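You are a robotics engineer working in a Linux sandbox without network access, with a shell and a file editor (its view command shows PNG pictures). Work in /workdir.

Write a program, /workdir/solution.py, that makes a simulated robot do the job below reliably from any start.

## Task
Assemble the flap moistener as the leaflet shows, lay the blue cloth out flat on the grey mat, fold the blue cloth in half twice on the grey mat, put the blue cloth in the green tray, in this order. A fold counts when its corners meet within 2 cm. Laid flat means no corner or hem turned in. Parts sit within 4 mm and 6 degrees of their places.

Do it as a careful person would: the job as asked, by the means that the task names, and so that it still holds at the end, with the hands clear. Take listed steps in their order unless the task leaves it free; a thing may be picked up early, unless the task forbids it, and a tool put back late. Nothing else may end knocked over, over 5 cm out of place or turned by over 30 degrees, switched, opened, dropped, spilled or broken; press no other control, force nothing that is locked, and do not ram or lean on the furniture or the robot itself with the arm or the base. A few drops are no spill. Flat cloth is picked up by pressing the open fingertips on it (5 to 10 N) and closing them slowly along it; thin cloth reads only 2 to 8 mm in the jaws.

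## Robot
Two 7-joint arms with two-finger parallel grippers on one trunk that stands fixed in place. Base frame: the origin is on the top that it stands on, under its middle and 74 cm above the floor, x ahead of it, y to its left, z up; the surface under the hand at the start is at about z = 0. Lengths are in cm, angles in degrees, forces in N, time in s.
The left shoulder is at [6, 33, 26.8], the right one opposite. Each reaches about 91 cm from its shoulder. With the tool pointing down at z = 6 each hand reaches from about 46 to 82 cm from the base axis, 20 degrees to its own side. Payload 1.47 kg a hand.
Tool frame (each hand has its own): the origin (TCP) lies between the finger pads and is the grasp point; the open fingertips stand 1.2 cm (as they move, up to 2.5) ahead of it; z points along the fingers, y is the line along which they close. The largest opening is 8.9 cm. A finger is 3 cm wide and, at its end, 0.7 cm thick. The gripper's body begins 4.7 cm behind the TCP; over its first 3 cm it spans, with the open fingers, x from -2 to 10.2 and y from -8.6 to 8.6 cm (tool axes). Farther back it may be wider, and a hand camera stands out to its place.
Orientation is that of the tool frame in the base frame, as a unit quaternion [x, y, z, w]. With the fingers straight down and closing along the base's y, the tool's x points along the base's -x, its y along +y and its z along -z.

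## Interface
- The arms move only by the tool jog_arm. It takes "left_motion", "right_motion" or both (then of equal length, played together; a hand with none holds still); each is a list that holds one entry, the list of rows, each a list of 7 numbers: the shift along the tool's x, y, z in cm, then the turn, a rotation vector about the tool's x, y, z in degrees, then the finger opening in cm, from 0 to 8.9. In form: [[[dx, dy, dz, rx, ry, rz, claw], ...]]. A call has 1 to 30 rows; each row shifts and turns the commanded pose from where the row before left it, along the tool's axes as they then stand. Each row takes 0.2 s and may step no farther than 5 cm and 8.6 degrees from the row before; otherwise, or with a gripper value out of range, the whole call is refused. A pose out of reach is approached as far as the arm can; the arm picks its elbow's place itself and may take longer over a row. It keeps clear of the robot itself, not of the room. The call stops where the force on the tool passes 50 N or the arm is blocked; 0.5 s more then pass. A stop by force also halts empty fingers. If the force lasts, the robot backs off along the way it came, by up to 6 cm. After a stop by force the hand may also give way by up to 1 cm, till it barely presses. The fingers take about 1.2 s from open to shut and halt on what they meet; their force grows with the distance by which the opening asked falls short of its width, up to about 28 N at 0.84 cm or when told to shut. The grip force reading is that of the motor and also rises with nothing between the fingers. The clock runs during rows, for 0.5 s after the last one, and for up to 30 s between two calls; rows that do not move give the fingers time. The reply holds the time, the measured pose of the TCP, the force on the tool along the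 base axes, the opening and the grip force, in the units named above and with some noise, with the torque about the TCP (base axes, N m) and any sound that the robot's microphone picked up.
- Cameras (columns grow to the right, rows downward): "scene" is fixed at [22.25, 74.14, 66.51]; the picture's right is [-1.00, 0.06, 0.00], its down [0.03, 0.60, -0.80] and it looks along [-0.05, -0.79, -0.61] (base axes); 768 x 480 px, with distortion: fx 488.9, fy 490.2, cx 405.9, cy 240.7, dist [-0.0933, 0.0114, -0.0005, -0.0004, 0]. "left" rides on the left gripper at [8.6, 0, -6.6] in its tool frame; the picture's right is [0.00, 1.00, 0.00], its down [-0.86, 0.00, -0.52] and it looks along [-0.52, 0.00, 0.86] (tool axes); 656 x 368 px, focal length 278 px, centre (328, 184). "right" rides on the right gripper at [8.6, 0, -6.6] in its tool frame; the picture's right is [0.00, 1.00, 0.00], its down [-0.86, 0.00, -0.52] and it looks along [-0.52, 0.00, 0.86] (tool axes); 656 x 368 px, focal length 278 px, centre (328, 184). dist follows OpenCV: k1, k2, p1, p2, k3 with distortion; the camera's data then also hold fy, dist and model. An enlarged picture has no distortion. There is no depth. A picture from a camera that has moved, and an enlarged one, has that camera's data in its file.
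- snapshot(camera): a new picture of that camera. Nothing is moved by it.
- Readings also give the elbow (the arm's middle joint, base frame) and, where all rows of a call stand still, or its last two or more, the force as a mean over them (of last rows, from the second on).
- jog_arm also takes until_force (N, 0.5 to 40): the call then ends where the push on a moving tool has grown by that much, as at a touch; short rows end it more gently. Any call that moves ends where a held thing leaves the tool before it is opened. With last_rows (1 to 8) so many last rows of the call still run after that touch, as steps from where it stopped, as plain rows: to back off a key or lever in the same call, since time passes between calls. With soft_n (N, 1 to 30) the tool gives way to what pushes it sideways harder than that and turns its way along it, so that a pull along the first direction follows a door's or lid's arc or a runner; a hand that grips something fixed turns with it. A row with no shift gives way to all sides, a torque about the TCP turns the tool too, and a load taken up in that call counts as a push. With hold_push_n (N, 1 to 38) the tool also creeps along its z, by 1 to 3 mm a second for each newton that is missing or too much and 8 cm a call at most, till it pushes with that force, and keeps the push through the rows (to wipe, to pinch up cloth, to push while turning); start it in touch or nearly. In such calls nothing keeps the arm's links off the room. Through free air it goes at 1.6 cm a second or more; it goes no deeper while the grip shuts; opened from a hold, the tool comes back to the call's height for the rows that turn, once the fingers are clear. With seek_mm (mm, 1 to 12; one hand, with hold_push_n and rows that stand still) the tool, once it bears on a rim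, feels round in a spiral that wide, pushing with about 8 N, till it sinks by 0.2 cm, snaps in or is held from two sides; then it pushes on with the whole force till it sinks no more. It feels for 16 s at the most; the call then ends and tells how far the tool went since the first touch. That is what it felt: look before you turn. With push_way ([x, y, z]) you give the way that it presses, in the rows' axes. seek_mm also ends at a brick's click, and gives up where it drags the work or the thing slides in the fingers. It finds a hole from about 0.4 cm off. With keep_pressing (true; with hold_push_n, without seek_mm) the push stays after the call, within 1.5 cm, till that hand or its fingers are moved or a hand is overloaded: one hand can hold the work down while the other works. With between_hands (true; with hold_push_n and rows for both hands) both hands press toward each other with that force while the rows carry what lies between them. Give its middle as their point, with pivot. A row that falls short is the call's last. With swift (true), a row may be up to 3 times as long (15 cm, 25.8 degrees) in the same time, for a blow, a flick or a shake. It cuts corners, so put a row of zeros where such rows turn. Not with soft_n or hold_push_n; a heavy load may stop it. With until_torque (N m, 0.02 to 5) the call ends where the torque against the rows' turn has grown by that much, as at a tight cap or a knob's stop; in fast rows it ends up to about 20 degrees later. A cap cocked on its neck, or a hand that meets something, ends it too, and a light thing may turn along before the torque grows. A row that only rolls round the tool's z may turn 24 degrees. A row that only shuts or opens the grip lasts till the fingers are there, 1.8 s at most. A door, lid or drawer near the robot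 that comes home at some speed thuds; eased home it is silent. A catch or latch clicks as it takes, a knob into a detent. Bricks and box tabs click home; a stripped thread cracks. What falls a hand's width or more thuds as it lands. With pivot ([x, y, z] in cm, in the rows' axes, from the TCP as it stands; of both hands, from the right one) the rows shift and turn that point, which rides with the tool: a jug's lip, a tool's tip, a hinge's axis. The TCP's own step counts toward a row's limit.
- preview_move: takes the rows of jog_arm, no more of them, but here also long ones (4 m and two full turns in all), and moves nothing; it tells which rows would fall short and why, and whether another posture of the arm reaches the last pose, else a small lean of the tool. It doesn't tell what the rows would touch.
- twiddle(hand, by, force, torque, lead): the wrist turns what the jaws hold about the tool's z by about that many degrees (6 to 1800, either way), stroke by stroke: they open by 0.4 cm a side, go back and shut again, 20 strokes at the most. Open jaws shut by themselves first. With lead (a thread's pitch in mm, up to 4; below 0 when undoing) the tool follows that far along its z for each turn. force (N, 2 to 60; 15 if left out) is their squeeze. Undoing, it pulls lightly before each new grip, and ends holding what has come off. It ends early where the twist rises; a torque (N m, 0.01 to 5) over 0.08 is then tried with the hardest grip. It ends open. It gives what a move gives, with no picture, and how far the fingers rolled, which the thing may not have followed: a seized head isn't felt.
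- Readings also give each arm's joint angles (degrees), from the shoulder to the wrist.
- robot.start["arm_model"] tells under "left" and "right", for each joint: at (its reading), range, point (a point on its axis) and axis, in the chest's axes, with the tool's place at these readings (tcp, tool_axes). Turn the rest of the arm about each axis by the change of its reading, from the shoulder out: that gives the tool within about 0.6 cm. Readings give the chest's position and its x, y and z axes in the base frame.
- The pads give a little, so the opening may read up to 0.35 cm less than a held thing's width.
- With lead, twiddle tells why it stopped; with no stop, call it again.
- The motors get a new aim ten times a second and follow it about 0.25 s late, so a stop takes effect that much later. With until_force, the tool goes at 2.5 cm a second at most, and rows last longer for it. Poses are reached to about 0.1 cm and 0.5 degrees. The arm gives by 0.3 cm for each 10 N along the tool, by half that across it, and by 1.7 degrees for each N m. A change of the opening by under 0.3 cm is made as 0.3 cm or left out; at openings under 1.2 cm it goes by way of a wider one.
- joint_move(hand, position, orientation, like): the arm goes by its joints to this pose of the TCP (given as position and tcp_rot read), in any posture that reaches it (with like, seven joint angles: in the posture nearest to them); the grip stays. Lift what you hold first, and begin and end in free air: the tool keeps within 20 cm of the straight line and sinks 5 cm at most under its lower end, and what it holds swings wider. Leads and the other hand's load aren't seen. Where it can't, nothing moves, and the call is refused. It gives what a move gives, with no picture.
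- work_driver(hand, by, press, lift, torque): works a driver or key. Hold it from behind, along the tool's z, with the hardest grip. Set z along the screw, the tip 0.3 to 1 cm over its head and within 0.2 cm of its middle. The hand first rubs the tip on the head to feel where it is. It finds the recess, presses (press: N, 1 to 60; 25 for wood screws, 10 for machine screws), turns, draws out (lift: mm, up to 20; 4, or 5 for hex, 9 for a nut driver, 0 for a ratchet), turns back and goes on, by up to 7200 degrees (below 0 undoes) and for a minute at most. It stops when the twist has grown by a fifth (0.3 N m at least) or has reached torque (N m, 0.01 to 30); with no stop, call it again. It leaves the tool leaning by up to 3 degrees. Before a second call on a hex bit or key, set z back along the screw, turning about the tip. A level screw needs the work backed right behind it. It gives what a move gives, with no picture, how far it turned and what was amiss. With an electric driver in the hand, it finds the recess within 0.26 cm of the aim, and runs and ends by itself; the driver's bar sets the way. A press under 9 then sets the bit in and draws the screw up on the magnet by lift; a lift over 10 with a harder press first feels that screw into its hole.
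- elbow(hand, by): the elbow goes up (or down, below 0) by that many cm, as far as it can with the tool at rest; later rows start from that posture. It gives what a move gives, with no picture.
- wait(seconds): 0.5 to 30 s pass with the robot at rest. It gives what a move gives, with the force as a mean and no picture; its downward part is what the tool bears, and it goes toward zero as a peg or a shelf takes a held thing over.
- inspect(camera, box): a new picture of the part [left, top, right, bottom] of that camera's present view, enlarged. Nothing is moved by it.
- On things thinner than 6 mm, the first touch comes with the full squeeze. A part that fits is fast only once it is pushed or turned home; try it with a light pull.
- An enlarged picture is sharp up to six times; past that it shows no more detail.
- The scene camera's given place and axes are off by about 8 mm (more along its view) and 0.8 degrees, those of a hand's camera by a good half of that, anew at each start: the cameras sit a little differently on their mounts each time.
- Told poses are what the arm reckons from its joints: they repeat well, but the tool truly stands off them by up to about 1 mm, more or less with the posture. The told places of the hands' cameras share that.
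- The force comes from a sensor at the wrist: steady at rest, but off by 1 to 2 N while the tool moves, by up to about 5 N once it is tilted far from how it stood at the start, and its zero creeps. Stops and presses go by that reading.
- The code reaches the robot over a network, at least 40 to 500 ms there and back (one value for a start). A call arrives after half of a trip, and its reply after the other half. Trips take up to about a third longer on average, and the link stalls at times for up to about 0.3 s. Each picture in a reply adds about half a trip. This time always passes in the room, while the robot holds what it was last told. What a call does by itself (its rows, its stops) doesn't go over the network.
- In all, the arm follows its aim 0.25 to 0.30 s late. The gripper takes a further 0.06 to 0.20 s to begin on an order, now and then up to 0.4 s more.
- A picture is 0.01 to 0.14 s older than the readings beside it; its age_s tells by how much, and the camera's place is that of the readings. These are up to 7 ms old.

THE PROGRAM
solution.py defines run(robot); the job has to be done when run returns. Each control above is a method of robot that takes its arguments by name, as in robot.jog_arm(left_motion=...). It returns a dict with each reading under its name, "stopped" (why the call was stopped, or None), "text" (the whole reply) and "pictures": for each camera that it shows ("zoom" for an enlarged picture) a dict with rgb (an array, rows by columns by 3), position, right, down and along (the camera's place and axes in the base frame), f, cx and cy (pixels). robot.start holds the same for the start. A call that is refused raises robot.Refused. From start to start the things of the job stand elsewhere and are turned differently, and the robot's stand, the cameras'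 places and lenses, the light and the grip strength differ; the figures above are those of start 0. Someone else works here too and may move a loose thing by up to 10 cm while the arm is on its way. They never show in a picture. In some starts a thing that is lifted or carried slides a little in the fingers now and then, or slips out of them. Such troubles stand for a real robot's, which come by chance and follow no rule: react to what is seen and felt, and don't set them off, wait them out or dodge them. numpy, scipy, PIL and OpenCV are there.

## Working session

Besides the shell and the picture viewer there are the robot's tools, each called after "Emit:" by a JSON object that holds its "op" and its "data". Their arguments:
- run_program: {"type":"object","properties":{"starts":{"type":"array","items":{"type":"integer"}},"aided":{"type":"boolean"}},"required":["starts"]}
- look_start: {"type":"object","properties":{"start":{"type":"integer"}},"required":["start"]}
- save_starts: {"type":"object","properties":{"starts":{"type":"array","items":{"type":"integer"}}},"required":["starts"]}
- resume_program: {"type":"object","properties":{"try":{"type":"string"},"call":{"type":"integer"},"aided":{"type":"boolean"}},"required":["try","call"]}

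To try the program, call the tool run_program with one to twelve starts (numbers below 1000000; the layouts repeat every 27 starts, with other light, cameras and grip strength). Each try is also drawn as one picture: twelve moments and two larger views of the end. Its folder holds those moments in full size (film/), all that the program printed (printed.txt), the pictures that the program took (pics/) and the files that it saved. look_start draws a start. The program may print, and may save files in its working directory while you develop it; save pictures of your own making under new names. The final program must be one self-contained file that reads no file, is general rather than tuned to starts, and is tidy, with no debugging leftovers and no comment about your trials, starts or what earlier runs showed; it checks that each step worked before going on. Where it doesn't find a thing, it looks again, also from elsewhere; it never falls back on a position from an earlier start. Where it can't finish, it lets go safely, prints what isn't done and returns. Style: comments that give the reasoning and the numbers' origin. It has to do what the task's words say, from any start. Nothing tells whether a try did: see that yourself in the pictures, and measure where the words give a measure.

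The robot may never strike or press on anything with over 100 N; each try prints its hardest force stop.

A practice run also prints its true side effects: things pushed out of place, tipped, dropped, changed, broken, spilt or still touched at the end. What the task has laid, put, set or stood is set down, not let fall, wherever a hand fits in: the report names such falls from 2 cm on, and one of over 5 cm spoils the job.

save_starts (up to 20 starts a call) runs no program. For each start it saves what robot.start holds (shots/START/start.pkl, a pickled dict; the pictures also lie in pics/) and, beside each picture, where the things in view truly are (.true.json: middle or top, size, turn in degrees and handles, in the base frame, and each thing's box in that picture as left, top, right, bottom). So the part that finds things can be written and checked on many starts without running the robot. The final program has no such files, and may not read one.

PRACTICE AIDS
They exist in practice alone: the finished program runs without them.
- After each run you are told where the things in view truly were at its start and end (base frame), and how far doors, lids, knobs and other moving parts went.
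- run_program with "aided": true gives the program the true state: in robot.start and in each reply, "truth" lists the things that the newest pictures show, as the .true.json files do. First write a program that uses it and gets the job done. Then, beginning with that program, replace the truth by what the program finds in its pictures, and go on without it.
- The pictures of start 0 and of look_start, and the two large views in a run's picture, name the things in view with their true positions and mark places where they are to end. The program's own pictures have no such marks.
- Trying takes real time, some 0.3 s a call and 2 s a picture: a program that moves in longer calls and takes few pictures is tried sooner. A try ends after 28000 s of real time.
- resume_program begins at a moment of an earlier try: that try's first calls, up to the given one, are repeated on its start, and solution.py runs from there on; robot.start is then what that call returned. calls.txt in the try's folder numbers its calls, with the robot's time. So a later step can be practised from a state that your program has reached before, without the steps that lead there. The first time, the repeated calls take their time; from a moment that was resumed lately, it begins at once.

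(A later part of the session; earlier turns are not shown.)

View /workdir/view/a.png

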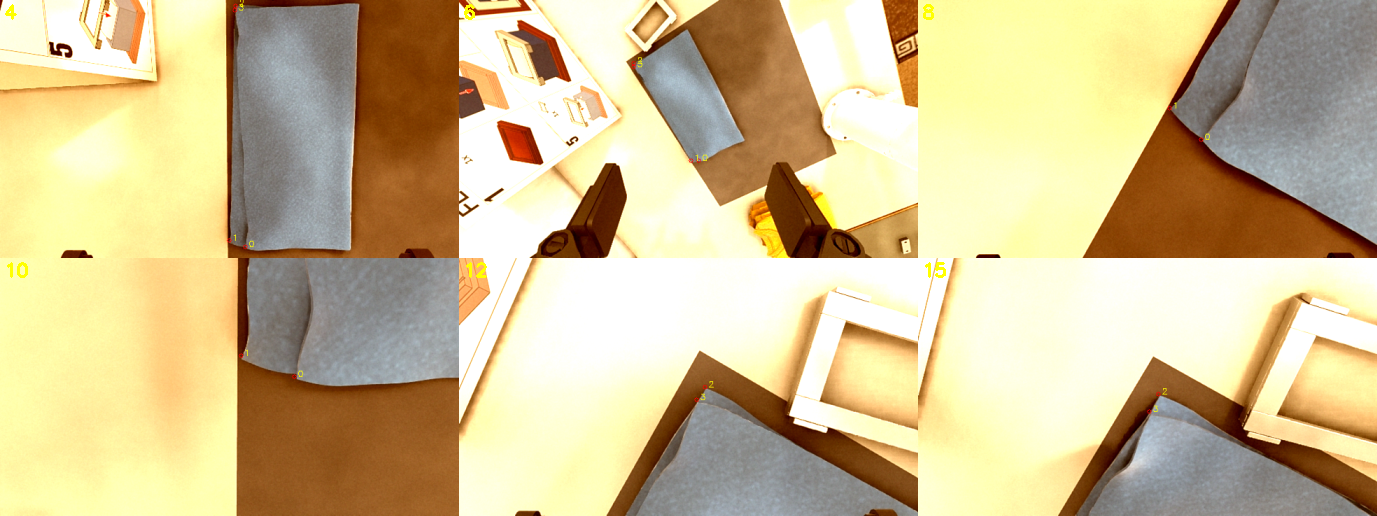

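```bash
cd /workdir; wc -l src/*.py; cat src/a_head.py src/b_arm.py
```

```text
   136 src/a_head.py
   170 src/b_arm.py
   326 src/c_robot.py
   143 src/d_camera.py
   198 src/e_room.py
   152 src/f_cloth_see.py
   136 src/g_pair.py
   351 src/h_parts.py
   411 src/i_assemble.py
   475 src/j_cloth.py
   281 src/k_fold.py
  2779 total
"""Assemble the flap moistener, lay the blue cloth flat, fold it twice and put it in the tray.

Lengths are in cm, angles in degrees and forces in N, all in the robot's base frame.
"""
import functools
import itertools
import math

import cv2
import numpy as np
from scipy import ndimage, optimize
from scipy.spatial.distance import cdist
from scipy.spatial.transform import Rotation

UP = np.array([0.0, 0.0, 1.0])
HANDS = ("left", "right")


class Trouble(Exception):
    """A step did not go as planned; the caller looks again and tries anew, or gives up."""


# ---------------------------------------------------------------------------------------------
# Small geometry
# ---------------------------------------------------------------------------------------------

def unit(v):
    v = np.asarray(v, float)
    return v / max(np.linalg.norm(v), 1e-9)


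def dist(a, b):
    return float(np.linalg.norm(np.asarray(a, float) - np.asarray(b, float)))


def wrap(angle, period=360.0):
    return (angle + period / 2) % period - period / 2


def heading(v):
    return float(np.degrees(np.arctan2(v[1], v[0])))


def way(angle):
    """The level unit vector with this heading."""
    return np.array([np.cos(np.radians(angle)), np.sin(np.radians(angle))])


def at(xy, z):
    return np.array([xy[0], xy[1], z], float)


def turn(axis, angle):
    """The matrix of a turn about a unit axis."""
    x, y, z = map(float, axis)
    s, c = math.sin(math.radians(angle)), math.cos(math.radians(angle))
    d = 1 - c
    return np.array([[d * x * x + c, d * x * y - s * z, d * x * z + s * y],
                     [d * x * y + s * z, d * y * y + c, d * y * z - s * x],
                     [d * x * z - s * y, d * y * z + s * x, d * z * z + c]])


def rotvec(matrix):
    return Rotation.from_matrix(matrix).as_rotvec(degrees=True)


def from_rotvec(vector):
    return turn(unit(vector), np.linalg.norm(vector))


def hand_down(side, pitch=0.0, roll=0.0):
    """Tool axes with the fingers down and the hand's camera standing out toward heading `side`.

    A positive pitch swings the fingertips toward the camera's side, a positive roll swings
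    them toward the tool's -y.
    """
    flip = np.diag([1.0, -1.0, -1.0])
    return turn(UP, side) @ flip @ turn((0, 1, 0), pitch) @ turn((1, 0, 0), roll)


def side_of(r):
    """The heading toward which the camera of a hand with these axes stands out."""
    return heading(r[:2, 0] + np.array([-r[1, 1], r[0, 1]]))


class Box:
    """An upright box that the arms keep away from."""

    def __init__(self, xy, yaw, length, width, top, bottom=0.0):
        self.centre = at(xy, (top + bottom) / 2)
        self.axes = turn(UP, yaw)
        self.half = np.array([length, width, top - bottom]) / 2

    def distance(self, points):
        d = np.abs((points - self.centre) @ self.axes) - self.half
        return np.linalg.norm(np.maximum(d, 0), axis=1) + np.minimum(d.max(axis=1), 0)

    def corners(self):
        signs = np.array(list(itertools.product((-1, 1), repeat=3)))
        return self.centre + (signs * self.half) @ self.axes.T


class Wall:
    """The half space beyond an upright plane."""

    def __init__(self, xy, normal):
        self.xy, self.normal = np.asarray(xy, float), unit(normal)

    def distance(self, points):
        return (self.xy - points[:, :2]) @ self.normal


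class Tray(Box):
    """A box of which only the rim stands in the way."""

    def inside(self, points):
        """How far these points lie within its rim, seen from above."""
        local = (points[:, :2] - self.centre[:2]) @ self.axes[:2, :2]
        return (self.half[:2] - np.abs(local)).min(axis=1)

    def distance(self, points):
        return np.maximum(super().distance(points), self.inside(points))


class Board(Box):
    """A box whose front (its own -y side) leans back from the foot: the leaflet on its stand."""

    LEAN = 29.6      # measured on the leaflet's print

    def distance(self, points):
        local = (points - self.centre) @ self.axes + self.half
        front = local[:, 2] * np.sin(np.radians(self.LEAN)) - local[:, 1] * np.cos(
            np.radians(self.LEAN))
        return np.maximum(super().distance(points), front)


# ---------------------------------------------------------------------------------------------
# The arms: kinematics, clearance and paths
# ---------------------------------------------------------------------------------------------

FULL_OPEN = 8.9
CAMERA_AT = np.array([8.6, 0.0, -6.6])     # the hand's camera in tool axes, from the data sheet
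CAMERA_LEAN = 31.2                         # it looks this far across the tool's z

# Capsules (link, from, to, radius) round the right arm stretched upward, from the foot of its
# first axis, fitted to its outline in the scene camera. The left arm is its mirror image.
LINK_SHAPES = [
    (0, (0, 0, 2), (0, 0, 16), 5.4), (1, (0, 0, 16), (0, 0, 27), 5.0),
    (2, (0, 0, 27), (0, 6.5, 27), 4.8), (2, (0, 6.5, 27), (0, 6.5, 37), 4.6),
    (2, (0, 6.5, 37), (0, 0, 41), 4.6), (3, (0, 0, 41), (0, 0, 50), 4.6),
    (3, (0, 0, 50), (5, 0, 56), 4.6), (4, (5, 0, 56), (5, -8, 56), 4.6),
    (4, (5, -8, 56), (-2.5, -7, 65), 4.4), (4, (-2.5, -7, 65), (-2.5, 0, 68), 4.4),
    (5, (-2.5, 0, 68), (-2.5, 0, 76), 4.2), (5, (-2.5, 0, 76), (-2.5, -6, 84), 3.2),
    (5, (-2.5, -6, 84), (-2.5, -6, 90), 3.4), (6, (-2.5, -2, 90), (-2.5, 2, 90), 4.2),
    (6, (-2.5, 0, 90), (-10, 0, 90), 4.2), (6, (-10, 0, 90), (-10, 0, 101), 4.2)]
# The camera mast between the arms: its foot, its bracket and its pole, measured likewise.
MAST_SHAPES = [((0, 0, 0), (0, 0, 6), 6.0), ((-8, 0, 11.5), (3.5, 0, 11.5), 3.8),
               ((-1, 0, 14), (-18, 0, 80), 2.6)]


def beads(a, b, radius):
    """A capsule as a row of spheres (x, y, z, radius)."""
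    count = int(np.ceil(dist(a, b) / radius)) + 1
    return np.c_[np.linspace(a, b, count), np.full(count, radius)]


def gap(a, b):
    """The least distance between two sets of spheres."""
    return float((cdist(a[:, :3], b[:, :3]) - a[:, 3:] - b[:, 3]).min())


MAST = np.vstack([beads(*shape) for shape in MAST_SHAPES])


def tip_lead(opening):
    """How far the fingertips stand ahead of the TCP.

    The fingers ride on 5.5 cm links: 1.2 cm when open, 2.5 cm at most, as touching the top
    confirms.
    """
    return 5.5 * np.sqrt(1 - ((opening - 1.807) / 11) ** 2) - 3.004


@functools.lru_cache(maxsize=64)
def hand_shape(opening):
    """Spheres round the gripper in tool axes: the fingers, and the rest with the camera.

    Measured with the other hand's camera: a pad is 4 cm long, a backing doubles its thickness
    from 0.9 cm behind the tip on, and then the links bow outward.
    """
    tip, half = tip_lead(opening), opening / 2
    fingers = [(x, s * (half + 0.36), tip - back, 0.38) for s in (-1, 1)
               for x in (-1.15, 0, 1.15) for back in (0.38, 2.0, 3.6)]
    fingers += [(0, s * (half + 0.7), tip - back, 0.75) for s in (-1, 1) for back in (1.5, 3.0)]
    rest = [(0, s * y, z, r) for s in (-1, 1) for y, z, r in (
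        (half + 1.0, tip - 5.0, 1.1), (half + 2.7, tip - 6.2, 1.0),
        (4.1 + 0.38 * opening, -4.4 - 0.28 * opening, 1.2), (3, -6.9, 2.4), (2, -9.5, 3.8))]
    rest += [(0, 0, -6.9, 2.4), (0, 0, -13, 4.0), (-4.5, 0, -10, 2.6), (8.4, 0, -6.9, 2.2),
             (5.5, 0, -9.5, 1.6)]
    return np.array(fingers), np.array(rest)


def finger_outlines(opening):
    """The corners of the pads, backings and links of both fingers, in tool axes."""
    tip, half = tip_lead(opening), opening / 2
    pieces = ((1.6, ((-0.1, -0.1), (0.85, -0.1), (-0.1, 4.2), (0.85, 4.2))),
              (0.95, ((0.5, 0.8), (1.55, 0.8), (0.5, 4.2), (1.55, 4.2))),
              (1.6, ((0.1, 3.9), (2.0, 3.9), (4.8, 6.3), (-1.0, 6.3))))
    return [np.array([(x, side * (half + out), tip - back) for x in (-width, width)
                      for out, back in profile]) for side in (-1, 1) for width, profile in pieces]


class Arm:
    """One arm's model and its present state."""

    def __init__(self, name, start):
        self.name = name
        model, chest = start["arm_model"][name], np.array(start["chest position"])
        self.limits = np.array(model["range"])
        # Refer the told model to the posture with all joints at zero.
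        self.points = np.array(model["point"]) + chest
        self.axes = np.array([unit(a) for a in model["axis"]])
        self.tcp = np.array(model["tcp"]) + chest
        self.tool = Rotation.from_matrix(np.array(model["tool_axes"]).T).as_matrix()
        self.tcp, self.tool, self.points, self.axes, _ = self.chain(-np.array(model["at"]))
        self.base = self.points[0, :2]
        self.mirror = np.sign(self.axes[0, 2])
        foot, flip = at(self.base, 0), np.array([1, self.mirror, 1])
        shapes = [(link, beads(foot + flip * a, foot + flip * b, r))
                  for link, a, b, r in LINK_SHAPES]
        self.link_of = np.concatenate([np.full(len(s), link) for link, s in shapes])
        self.shape = np.vstack([s for _, s in shapes])
        self.mount = np.zeros(6)
        self.busy = False
        self.read(start)
        self.aim_p, self.aim_r, self.claw = self.p, self.r, FULL_OPEN
        picture = start["pictures"][name]
        self.focal, self.frame = picture["f"], np.array(np.shape(picture["rgb"])[1::-1])

    def read(self, reply):
        name = self.name
        self.p = np.array(reply[name + "_position"])
        self.r = Rotation.from_quat(reply[name + "_tcp_rot"]).as_matrix()
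        self.q = np.array(reply[name + "_joint angles"])
        self.force = np.array(reply[name + "_wrist_force"])
        self.opening = reply[name + "_opening"]

    def tips(self):
        return self.p + self.r[:, 2] * tip_lead(self.opening)

    def frame_round(self, points):
        """The box of the camera's picture, in its own proportions, that holds these points."""
        local = ((points - self.p) @ self.r - CAMERA_AT) @ turn((0, 1, 0), -CAMERA_LEAN)
        pixels = np.c_[local[:, 1], -local[:, 0]] / local[:, 2:] * self.focal + self.frame / 2
        low, high = np.clip(pixels.min(axis=0) - 12, 0, None), pixels.max(axis=0) + 12
        size = self.frame * np.clip(((high - low) / self.frame).max(), 0.4, 1)
        corner = np.clip((low + high - size) / 2, 0, self.frame - size)
        return [int(v) for v in (*corner, *(corner + size))]

    def chain(self, q):
        """The tool's pose, the joints' points and axes, and each link's motion from zero."""
        r, t, points, axes, links = np.eye(3), np.zeros(3), [], [], []
        for point, axis, angle in zip(self.points, self.axes, q):
            links.append((r, t))
            points.append(r @ point + t)
            axes.append(r @ axis)
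            r = r @ turn(axis, angle)
            t = points[-1] - r @ point
        return r @ self.tcp + t, r @ self.tool, np.array(points), np.array(axes), links

    def follow(self, p, r, q):
        """Joint angles near q for this pose, with joint 3 (the elbow's swing) kept; or None."""
        q, free = np.array(q, float), [0, 1, 3, 4, 5, 6]
        for _ in range(16):
            now_p, now_r, points, axes, _ = self.chain(q)
            skew = r @ now_r.T - now_r @ r.T
            miss = np.array([*(p - now_p) / 30, skew[2, 1] / 2, skew[0, 2] / 2, skew[1, 0] / 2])
            if np.abs(miss).max() < 2e-3:
                inside = (q > self.limits[:, 0] + 3) & (q < self.limits[:, 1] - 1.5)
                return q if inside.all() else None
            jac = np.vstack([np.cross(axes, now_p - points).T / 30, axes.T])[:, free]
            step = jac.T @ np.linalg.solve(jac @ jac.T + 1e-3 * np.eye(6), miss)
            q[free] += np.degrees(step * min(1, 0.5 / np.abs(step).max()))
        return None

    def posture(self, p, r, swing=0.0):
        """The elbow-up posture for this pose, or None. Joint 7 is 0 with the camera outward."""
        wrist = p - 24.7 * r[:, 2]
        outward = heading(wrist[:2] - self.base)
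        q = [self.mirror * outward - swing, 0, swing, 110, 0, 70,
             np.clip(self.mirror * wrap(outward - side_of(r)), -165, 165)]
        return self.follow(np.asarray(p, float), r, q)

    def spheres(self, q, opening):
        """The links, the gripper's body and the fingers as spheres in the base frame."""
        p, r, _, _, links = self.chain(q)
        arm = self.shape.copy()
        for index, (link_r, link_t) in enumerate(links):
            own = self.link_of == index
            arm[own, :3] = arm[own, :3] @ link_r.T + link_t
        fingers, body = map(np.copy, hand_shape(float(opening)))
        for part in (fingers, body):
            part[:, :3] = part[:, :3] @ r.T + p
        return arm, body, fingers
```

```bash
cd /workdir; cat src/k_fold.py
```

```text
# ---------------------------------------------------------------------------------------------
# Folding the cloth
# ---------------------------------------------------------------------------------------------

# Pinches for one, two and four layers: the more there are, the more cloth it takes to get the
# undermost off the mat.
FOLD_PINCHES = {1: (4.2, 3.0, 2), 2: (5.5, 3.6, 3), 4: (6.0, 4.0, 4)}
CREASE_PINCH = (4.2, 2.8, 4)
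BEYOND = {1: 0.5, 2: 0.3}
TRAY_ON = 0.5
LIMIT = 2.0
AMPLE = 1.3      # a plan with this score needs no bettering


def rectangle_at(middle, along, length, width):
    """The corners of a rectangle, anticlockwise."""
    signs = np.array([(-1, -1), (1, -1), (1, 1), (-1, 1)])
    return middle + signs * (length / 2, width / 2) @ np.array([along, left_of(along)])


def cover_of(quad, count):
    """A grid of points over a rectangle, from edge to edge."""
    return np.linspace(np.linspace(quad[0], quad[1], count),
                       np.linspace(quad[3], quad[2], count), count).reshape(-1, 2)


def normals_of(quad):
    """The directions from a rectangle's middle to its four sides."""
    return [unit(quad[k] + quad[k - 1] - 2 * quad.mean(axis=0)) for k in range(4)]


def turned(vectors, angle):
    return [way(heading(vector) + angle) for vector in vectors]


class Folder(Spreader):
    """Folds the flat cloth twice and puts it in the tray.

    `ways` are the directions of the folds made so far. The four corners end in a stack in the
    direction of their sum, and a pinch of that stack keeps them together on the way to the tray.
    """

    # A held corner's way over to the opposite one, as shares of the length, of the height that a
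    # taut cloth would allow and of the tilt. Staying under that height spares the lower half.
    ARC = ((0.04, 0.2, 0), (0.22, 0.68, 0.15), (0.48, 0.92, 0.4), (0.72, 0.75, 0.7),
           (0.92, 0.3, 0.95), (1, 0, 1))
    # Tilted outward at the end, the jaws lay the pinched tip down pointing the right way.
    TILT = 35.0

    def __init__(self, rig, mat, centre):
        super().__init__(rig, mat, centre)
        self.begin([])

    def begin(self, ways):
        """Note that the cloth has these folds now, and that nothing has been done to it since."""
        self.ways, self.strokes, self.slides = ways, 0, 0
        self.was_on_mat = self.carried = False

    def size(self):
        """The cloth's extent along the first fold's direction, and across it."""
        return CLOTH_SIDE / np.array([1 + (len(self.ways) > 0), 1 + (len(self.ways) > 1)])

    # ---- plans ----

    def grip_at(self, quad, index, out, crease):
        """The grip on a corner of a cloth that is to be folded toward `out`."""
        corner, middle = quad[index], quad.mean(axis=0)
        edges = [unit(quad[k % 4] - corner) for k in (index + 1, index - 1)]
        if crease is None or (corner - middle) @ crease < 0:
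            layers = 1 if crease is None else 2
            return Grip(corner, unit(sum(edges)), FOLD_PINCHES[layers], layers)
        # At the crease the jaws close along it. The hands are 11 cm apart: this one leans away.
        along, across = sorted(edges, key=lambda edge: -abs(edge @ out))
        return Grip(corner + across * 1.8, along, CREASE_PINCH, 2, crease * 18)

    def arc(self, grip, goal, side):
        """The spots of a hand that lays one corner on another, lets go and backs off."""
        out, low = -goal.inward, 1.6 + 0.2 * grip.layers
        end = goal.xy + out * BEYOND[grip.layers]
        swing, radius = wrap(heading(out) - heading(grip.inward)), dist(grip.xy, end) / 2
        spots = [Spot(grip.xy + (end - grip.xy) * share, low + height * (radius - low),
                      side + swing * share, 0, grip.lean + out * self.TILT * tilt)
                 for share, height, tilt in self.ARC]
        back = from_rotvec(at(left_of(out), 0) * self.TILT) @ UP * 3
        return [*grip.spots(side), *spots, *(
            Spot(xy, z, side + swing, 1.5, grip.lean + out * self.TILT * tilt) for xy, z, tilt in (
                (end, low - 0.4, 1), (end + back[:2], low + back[2], 1), (end + back[:2], 9, 0.5)))]

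    def plan_fold(self, quad, ways, floor):
        """(score, poses, grips, direction) of the best next fold, made with both hands."""
        best, crease = (floor, None, None, None), -ways[0] if ways else None
        for out in [out for out in normals_of(quad) if not ways or abs(out @ crease) < 0.5]:
            order, grips = np.argsort(quad @ out), [self.grip_at(quad, k, out, crease) for k in range(4)]
            goals = {held: next(k for k in order[2:] if (k - held) % 2) for held in order[:2]}
            folded = np.array([(corner + quad[goals.get(k, k)]) / 2 for k, corner in enumerate(quad)])
            cost = 6 * self.off_mat(folded)
            for held in (order[:2], order[1::-1]) if best[0] + cost < AMPLE else ():
                choices = []
                for arm, k in zip(self.arms, held):
                    choices.append([self.arc(grips[k], grips[goals[k]], side) for side in grips[k].sides
                                    if all(choices) and self.planner.plan(
                                        [{arm: grips[k].spots(side)[1]}], best[0] + cost)[1]])
                for arcs in itertools.product(*choices):
                    spots = [dict(zip(self.arms, both)) for both in zip(*arcs)]
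                    if self.planner.plan(spots[7:8], best[0] + cost + 0.05)[1] is None:
                        continue
                    score, poses = self.planner.plan(spots, best[0] + cost + 0.05)
                    if poses is not None and self.planner.passable(poses):
                        best = (score - cost, poses, dict(zip(self.arms, (grips[k] for k in held))), out)
        return best

    def plan_carry(self, quad, ways, floor):
        """(score, poses, grips, direction) for one hand to take the cloth to the tray.

        It is drawn down along the tray's diagonal, where the jaws have most room to open.
        """
        best, middle, tray = (floor, None, None, None), quad.mean(axis=0), self.rig.obstacles["tray"]
        corner = max(quad, key=lambda corner: corner @ sum(ways))
        grip = Grip(corner, unit(middle - corner), FOLD_PINCHES[4], 4)
        ahead = dist(grip.xy, middle)
        hang = ahead + dist(corner, middle)
        for arm, side in itertools.product(self.arms, grip.sides):
            lifting = [*grip.spots(side), Spot(grip.xy + grip.inward, 5, side),
                       Spot(grip.xy + grip.inward * hang * 0.6, hang + 4, side)]
            most, lift = self.planner.plan([{arm: spot} for spot in lifting], best[0] + 0.05)
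            for onward in turned([tray.axes[:, 0], tray.axes[:, 1], -tray.axes[:, 0],
                                  -tray.axes[:, 1]], 45) if lift else ():
                end = tray.centre[:2] + onward * (ahead + TRAY_ON)
                swing = wrap(heading(onward) - heading(-grip.inward))
                laying = [Spot(end - onward * back, z, side + swing) for back, z in (
                    (hang + 1, hang + 5), (hang + 0.5, hang + 0.5), (0.55 * hang, 0.7 * hang),
                    (2, 5), (0, 1.0))]
                score, lay = self.planner.plan([{arm: spot} for spot in laying], best[0] + 0.05)
                score = min(score, most) - abs(swing) / 400
                if lay is not None and score > best[0]:
                    best = (score, lift + lay, {arm: grip}, onward)
        return best

    def plan_next(self, quad, ways, floor):
        return (self.plan_carry if len(ways) == 2 else self.plan_fold)(quad, ways, floor)

    def off_mat(self, quad):
        """The share of a rectangle that does not lie on the mat."""
        local = (cover_of(quad, 24) - self.mat[:2]) @ turn(UP, self.mat[2])[:2, :2]
        return float(np.mean((np.abs(local) > np.divide(MAT_SIZE, 2)).any(axis=1)))

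    def site(self, now, floor=-4.0):
        """(corners, ways) at the place that best suits the next step; None if none beats `floor`.

        Where the robot stands close to the mat, the part that is to be lifted may have to
        overhang it.
        """
        options, best = [], (floor, None)
        for u, v, angle in itertools.product(range(-20, 21, 2), range(-12, 13, 2),
                                             range(0, 360, 45) if self.ways else (-15, 0, 15)):
            middle, toward = self.on_mat(u, v), self.mat[2] + angle
            place = rectangle_at(middle, way(toward), *self.size())
            swing = wrap(toward - heading(self.ways[0])) if self.ways else 0
            cost = (3 * self.off_mat(place) + dist(middle, now) / 100
                    + (abs(swing) / 300 if self.ways else abs(angle) / 50))
            options.append((cost, place, turned(self.ways, swing)))
        for cost, place, ways in sorted(options, key=lambda option: option[0]):
            least = max(best[0] + cost + 0.15, -1.5)
            if least > AMPLE or cost > 1.6:
                break
            cover = cover_of(place, 9)
            if self.free(np.c_[cover, np.full(len(cover), 0.5)]) > 1.0:
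                score, poses = self.plan_next(place, ways, least)[:2]
                if poses is not None:
                    best = (score - cost, (place, ways))
        return best[1]

    # ---- moves ----

    def fold(self, outline, poses, grips, out):
        """Both hands take the corners of one edge and lay them on those of the opposite one."""
        rig, quad = self.rig, outline.quad()
        self.pinch(grips, poses, outline)
        self.begin([*self.ways, out])
        self.centre = quad.mean(axis=0) + out * np.ptp(quad @ out) / 4
        self.lead(poses[2:-3], 2.0)
        # The jaws open only a little, and slowly, so that they do not flick the corners.
        rig.jog({arm: rig.line((arm.aim_p, arm.aim_r, 0), pose, count=4) + [pose] * 2
                 for arm, pose in poses[-3].items()})
        for arm in self.arms:
            arm.busy = False
        rig.move_both(poses[-2:-1], 1.0)
        rig.move_both(poses[-1:])

    def carry(self, outline, poses, grips, onward):
        """One hand takes the stack of corners and draws the cloth down into the tray."""
        arm, ways = next(iter(grips)), self.ways
        self.pinch(grips, poses[:4], outline)
        self.begin([])
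        self.lead(poses[2:4], 2.0)
        hanging = np.array([(x, 0, z, 2.0) for x in (-6, 0, 6) for z in (8, 17)])
        self.rig.travel(arm, *poses[4][arm], load=hanging)
        self.centre = self.rig.obstacles["tray"].centre[:2]
        self.lead(poses[5:], 1.5)
        self.release([arm])
        self.begin(turned(ways, heading(onward) - heading(sum(ways))))
        self.was_on_mat = self.carried = True

    def bring(self, outline, place, ways):
        """Slide the cloth to this place; the first time, to the nearest one wholly on the mat."""
        axes, middle = turn(UP, self.mat[2])[:2, :2], place.mean(axis=0)
        if not self.was_on_mat:
            place = place if ways else rectangle_at(middle, way(self.mat[2]), *self.size())
            most = np.divide(MAT_SIZE, 2) - np.abs((place - middle) @ axes).max(axis=0) - 0.8
            middle = self.mat[:2] + axes @ np.clip((middle - self.mat[:2]) @ axes, -most, most)
        swing = (wrap(heading(ways[0]) - heading(self.ways[0])) if ways else
                 wrap(heading(normals_of(place)[0]) - heading(normals_of(outline.quad())[0]), 90))
        self.slides += 1
        self.slide(outline, middle, swing)
        self.ways = ways

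    # ---- checks ----

    def misfit(self, outline):
        """By how much the outline's worst side differs from that of the cloth as it should lie."""
        quad = outline.quad()
        first = self.ways[0] if self.ways else normals_of(quad)[0]
        edges = np.roll(quad, -1, axis=0) - quad
        wanted = [self.size()[int(abs(unit(edge) @ first) < 0.7)] for edge in edges]
        return float(np.abs(sides_of(quad) - wanted).max())

    def neaten(self, outline):
        """Stroke out the corners that may be curled; False once there is no more to be done."""
        quad, self.strokes = outline.quad(), self.strokes + 1
        if not self.ways:
            # A flat corner shows up to 0.6 short.
            return self.strokes < 5 and self.smooth(outline, 0.9 if self.strokes > 1 else 0.65)
        if len(self.ways) == 1 or self.strokes > 1:
            return False
        corner = max(quad, key=lambda corner: corner @ sum(self.ways))
        return self.stroke(corner, unit(quad.mean(axis=0) - corner), 7.5 if self.carried else 6.5)

    def step(self):
        """Look at the cloth and do the one thing that it needs next; True once it is in the tray."""
        folds = len(self.ways)
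        outline = self.look((30, 26, 20)[folds], (0.2, 0.4, 0.7)[folds] + 0.4 * self.carried)
        quad, share = outline.quad(), outline.area / self.size().prod()
        self.ways = [max(normals_of(quad), key=lambda normal: normal @ old) for old in self.ways]
        shapely = share > 0.9 and self.misfit(outline) < (LIMIT if folds else 1.5)
        if shapely and self.neaten(outline):
            return False
        if not shapely or share < 0.97 or min(map(outline.depth, quad)) < (-2.5 if folds else -1.2):
            self.begin([])
            self.open_out(outline)
            return False
        if folds == 2:
            tray = find_tray(self.rig, [])
            self.planner.known.clear()
            if self.carried and tray.inside(quad).min() > 1.0:
                return True
        self.was_on_mat |= self.overhang(quad) < 0.3 or (self.slides > 1 and self.overhang(quad) < 1.5)
        score, *plan = self.plan_next(quad, self.ways, -1.5)
        # A slide has to be worth its while, and more so each time.
        enough = score - 3 * self.off_mat(quad) + 0.4 + 0.6 * self.slides
        better = None if self.carried else self.site(
            outline.centre, enough if self.was_on_mat and plan[0] else -4.0)
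        if better is not None:
            self.bring(outline, *better)
        elif plan[0] is None:
            raise Trouble("the hands have no room for the cloth's next step")
        else:
            (self.carry if folds == 2 else self.fold)(outline, *plan)
        return False

    def put_away(self):
        for _ in range(ROUNDS):
            try:
                if self.step():
                    return
            except Trouble as trouble:
                print(f"cloth: {trouble}; looking again")
                self.put_down()
        raise Trouble("the cloth is not folded in the tray")


ROUNDS = 22
```

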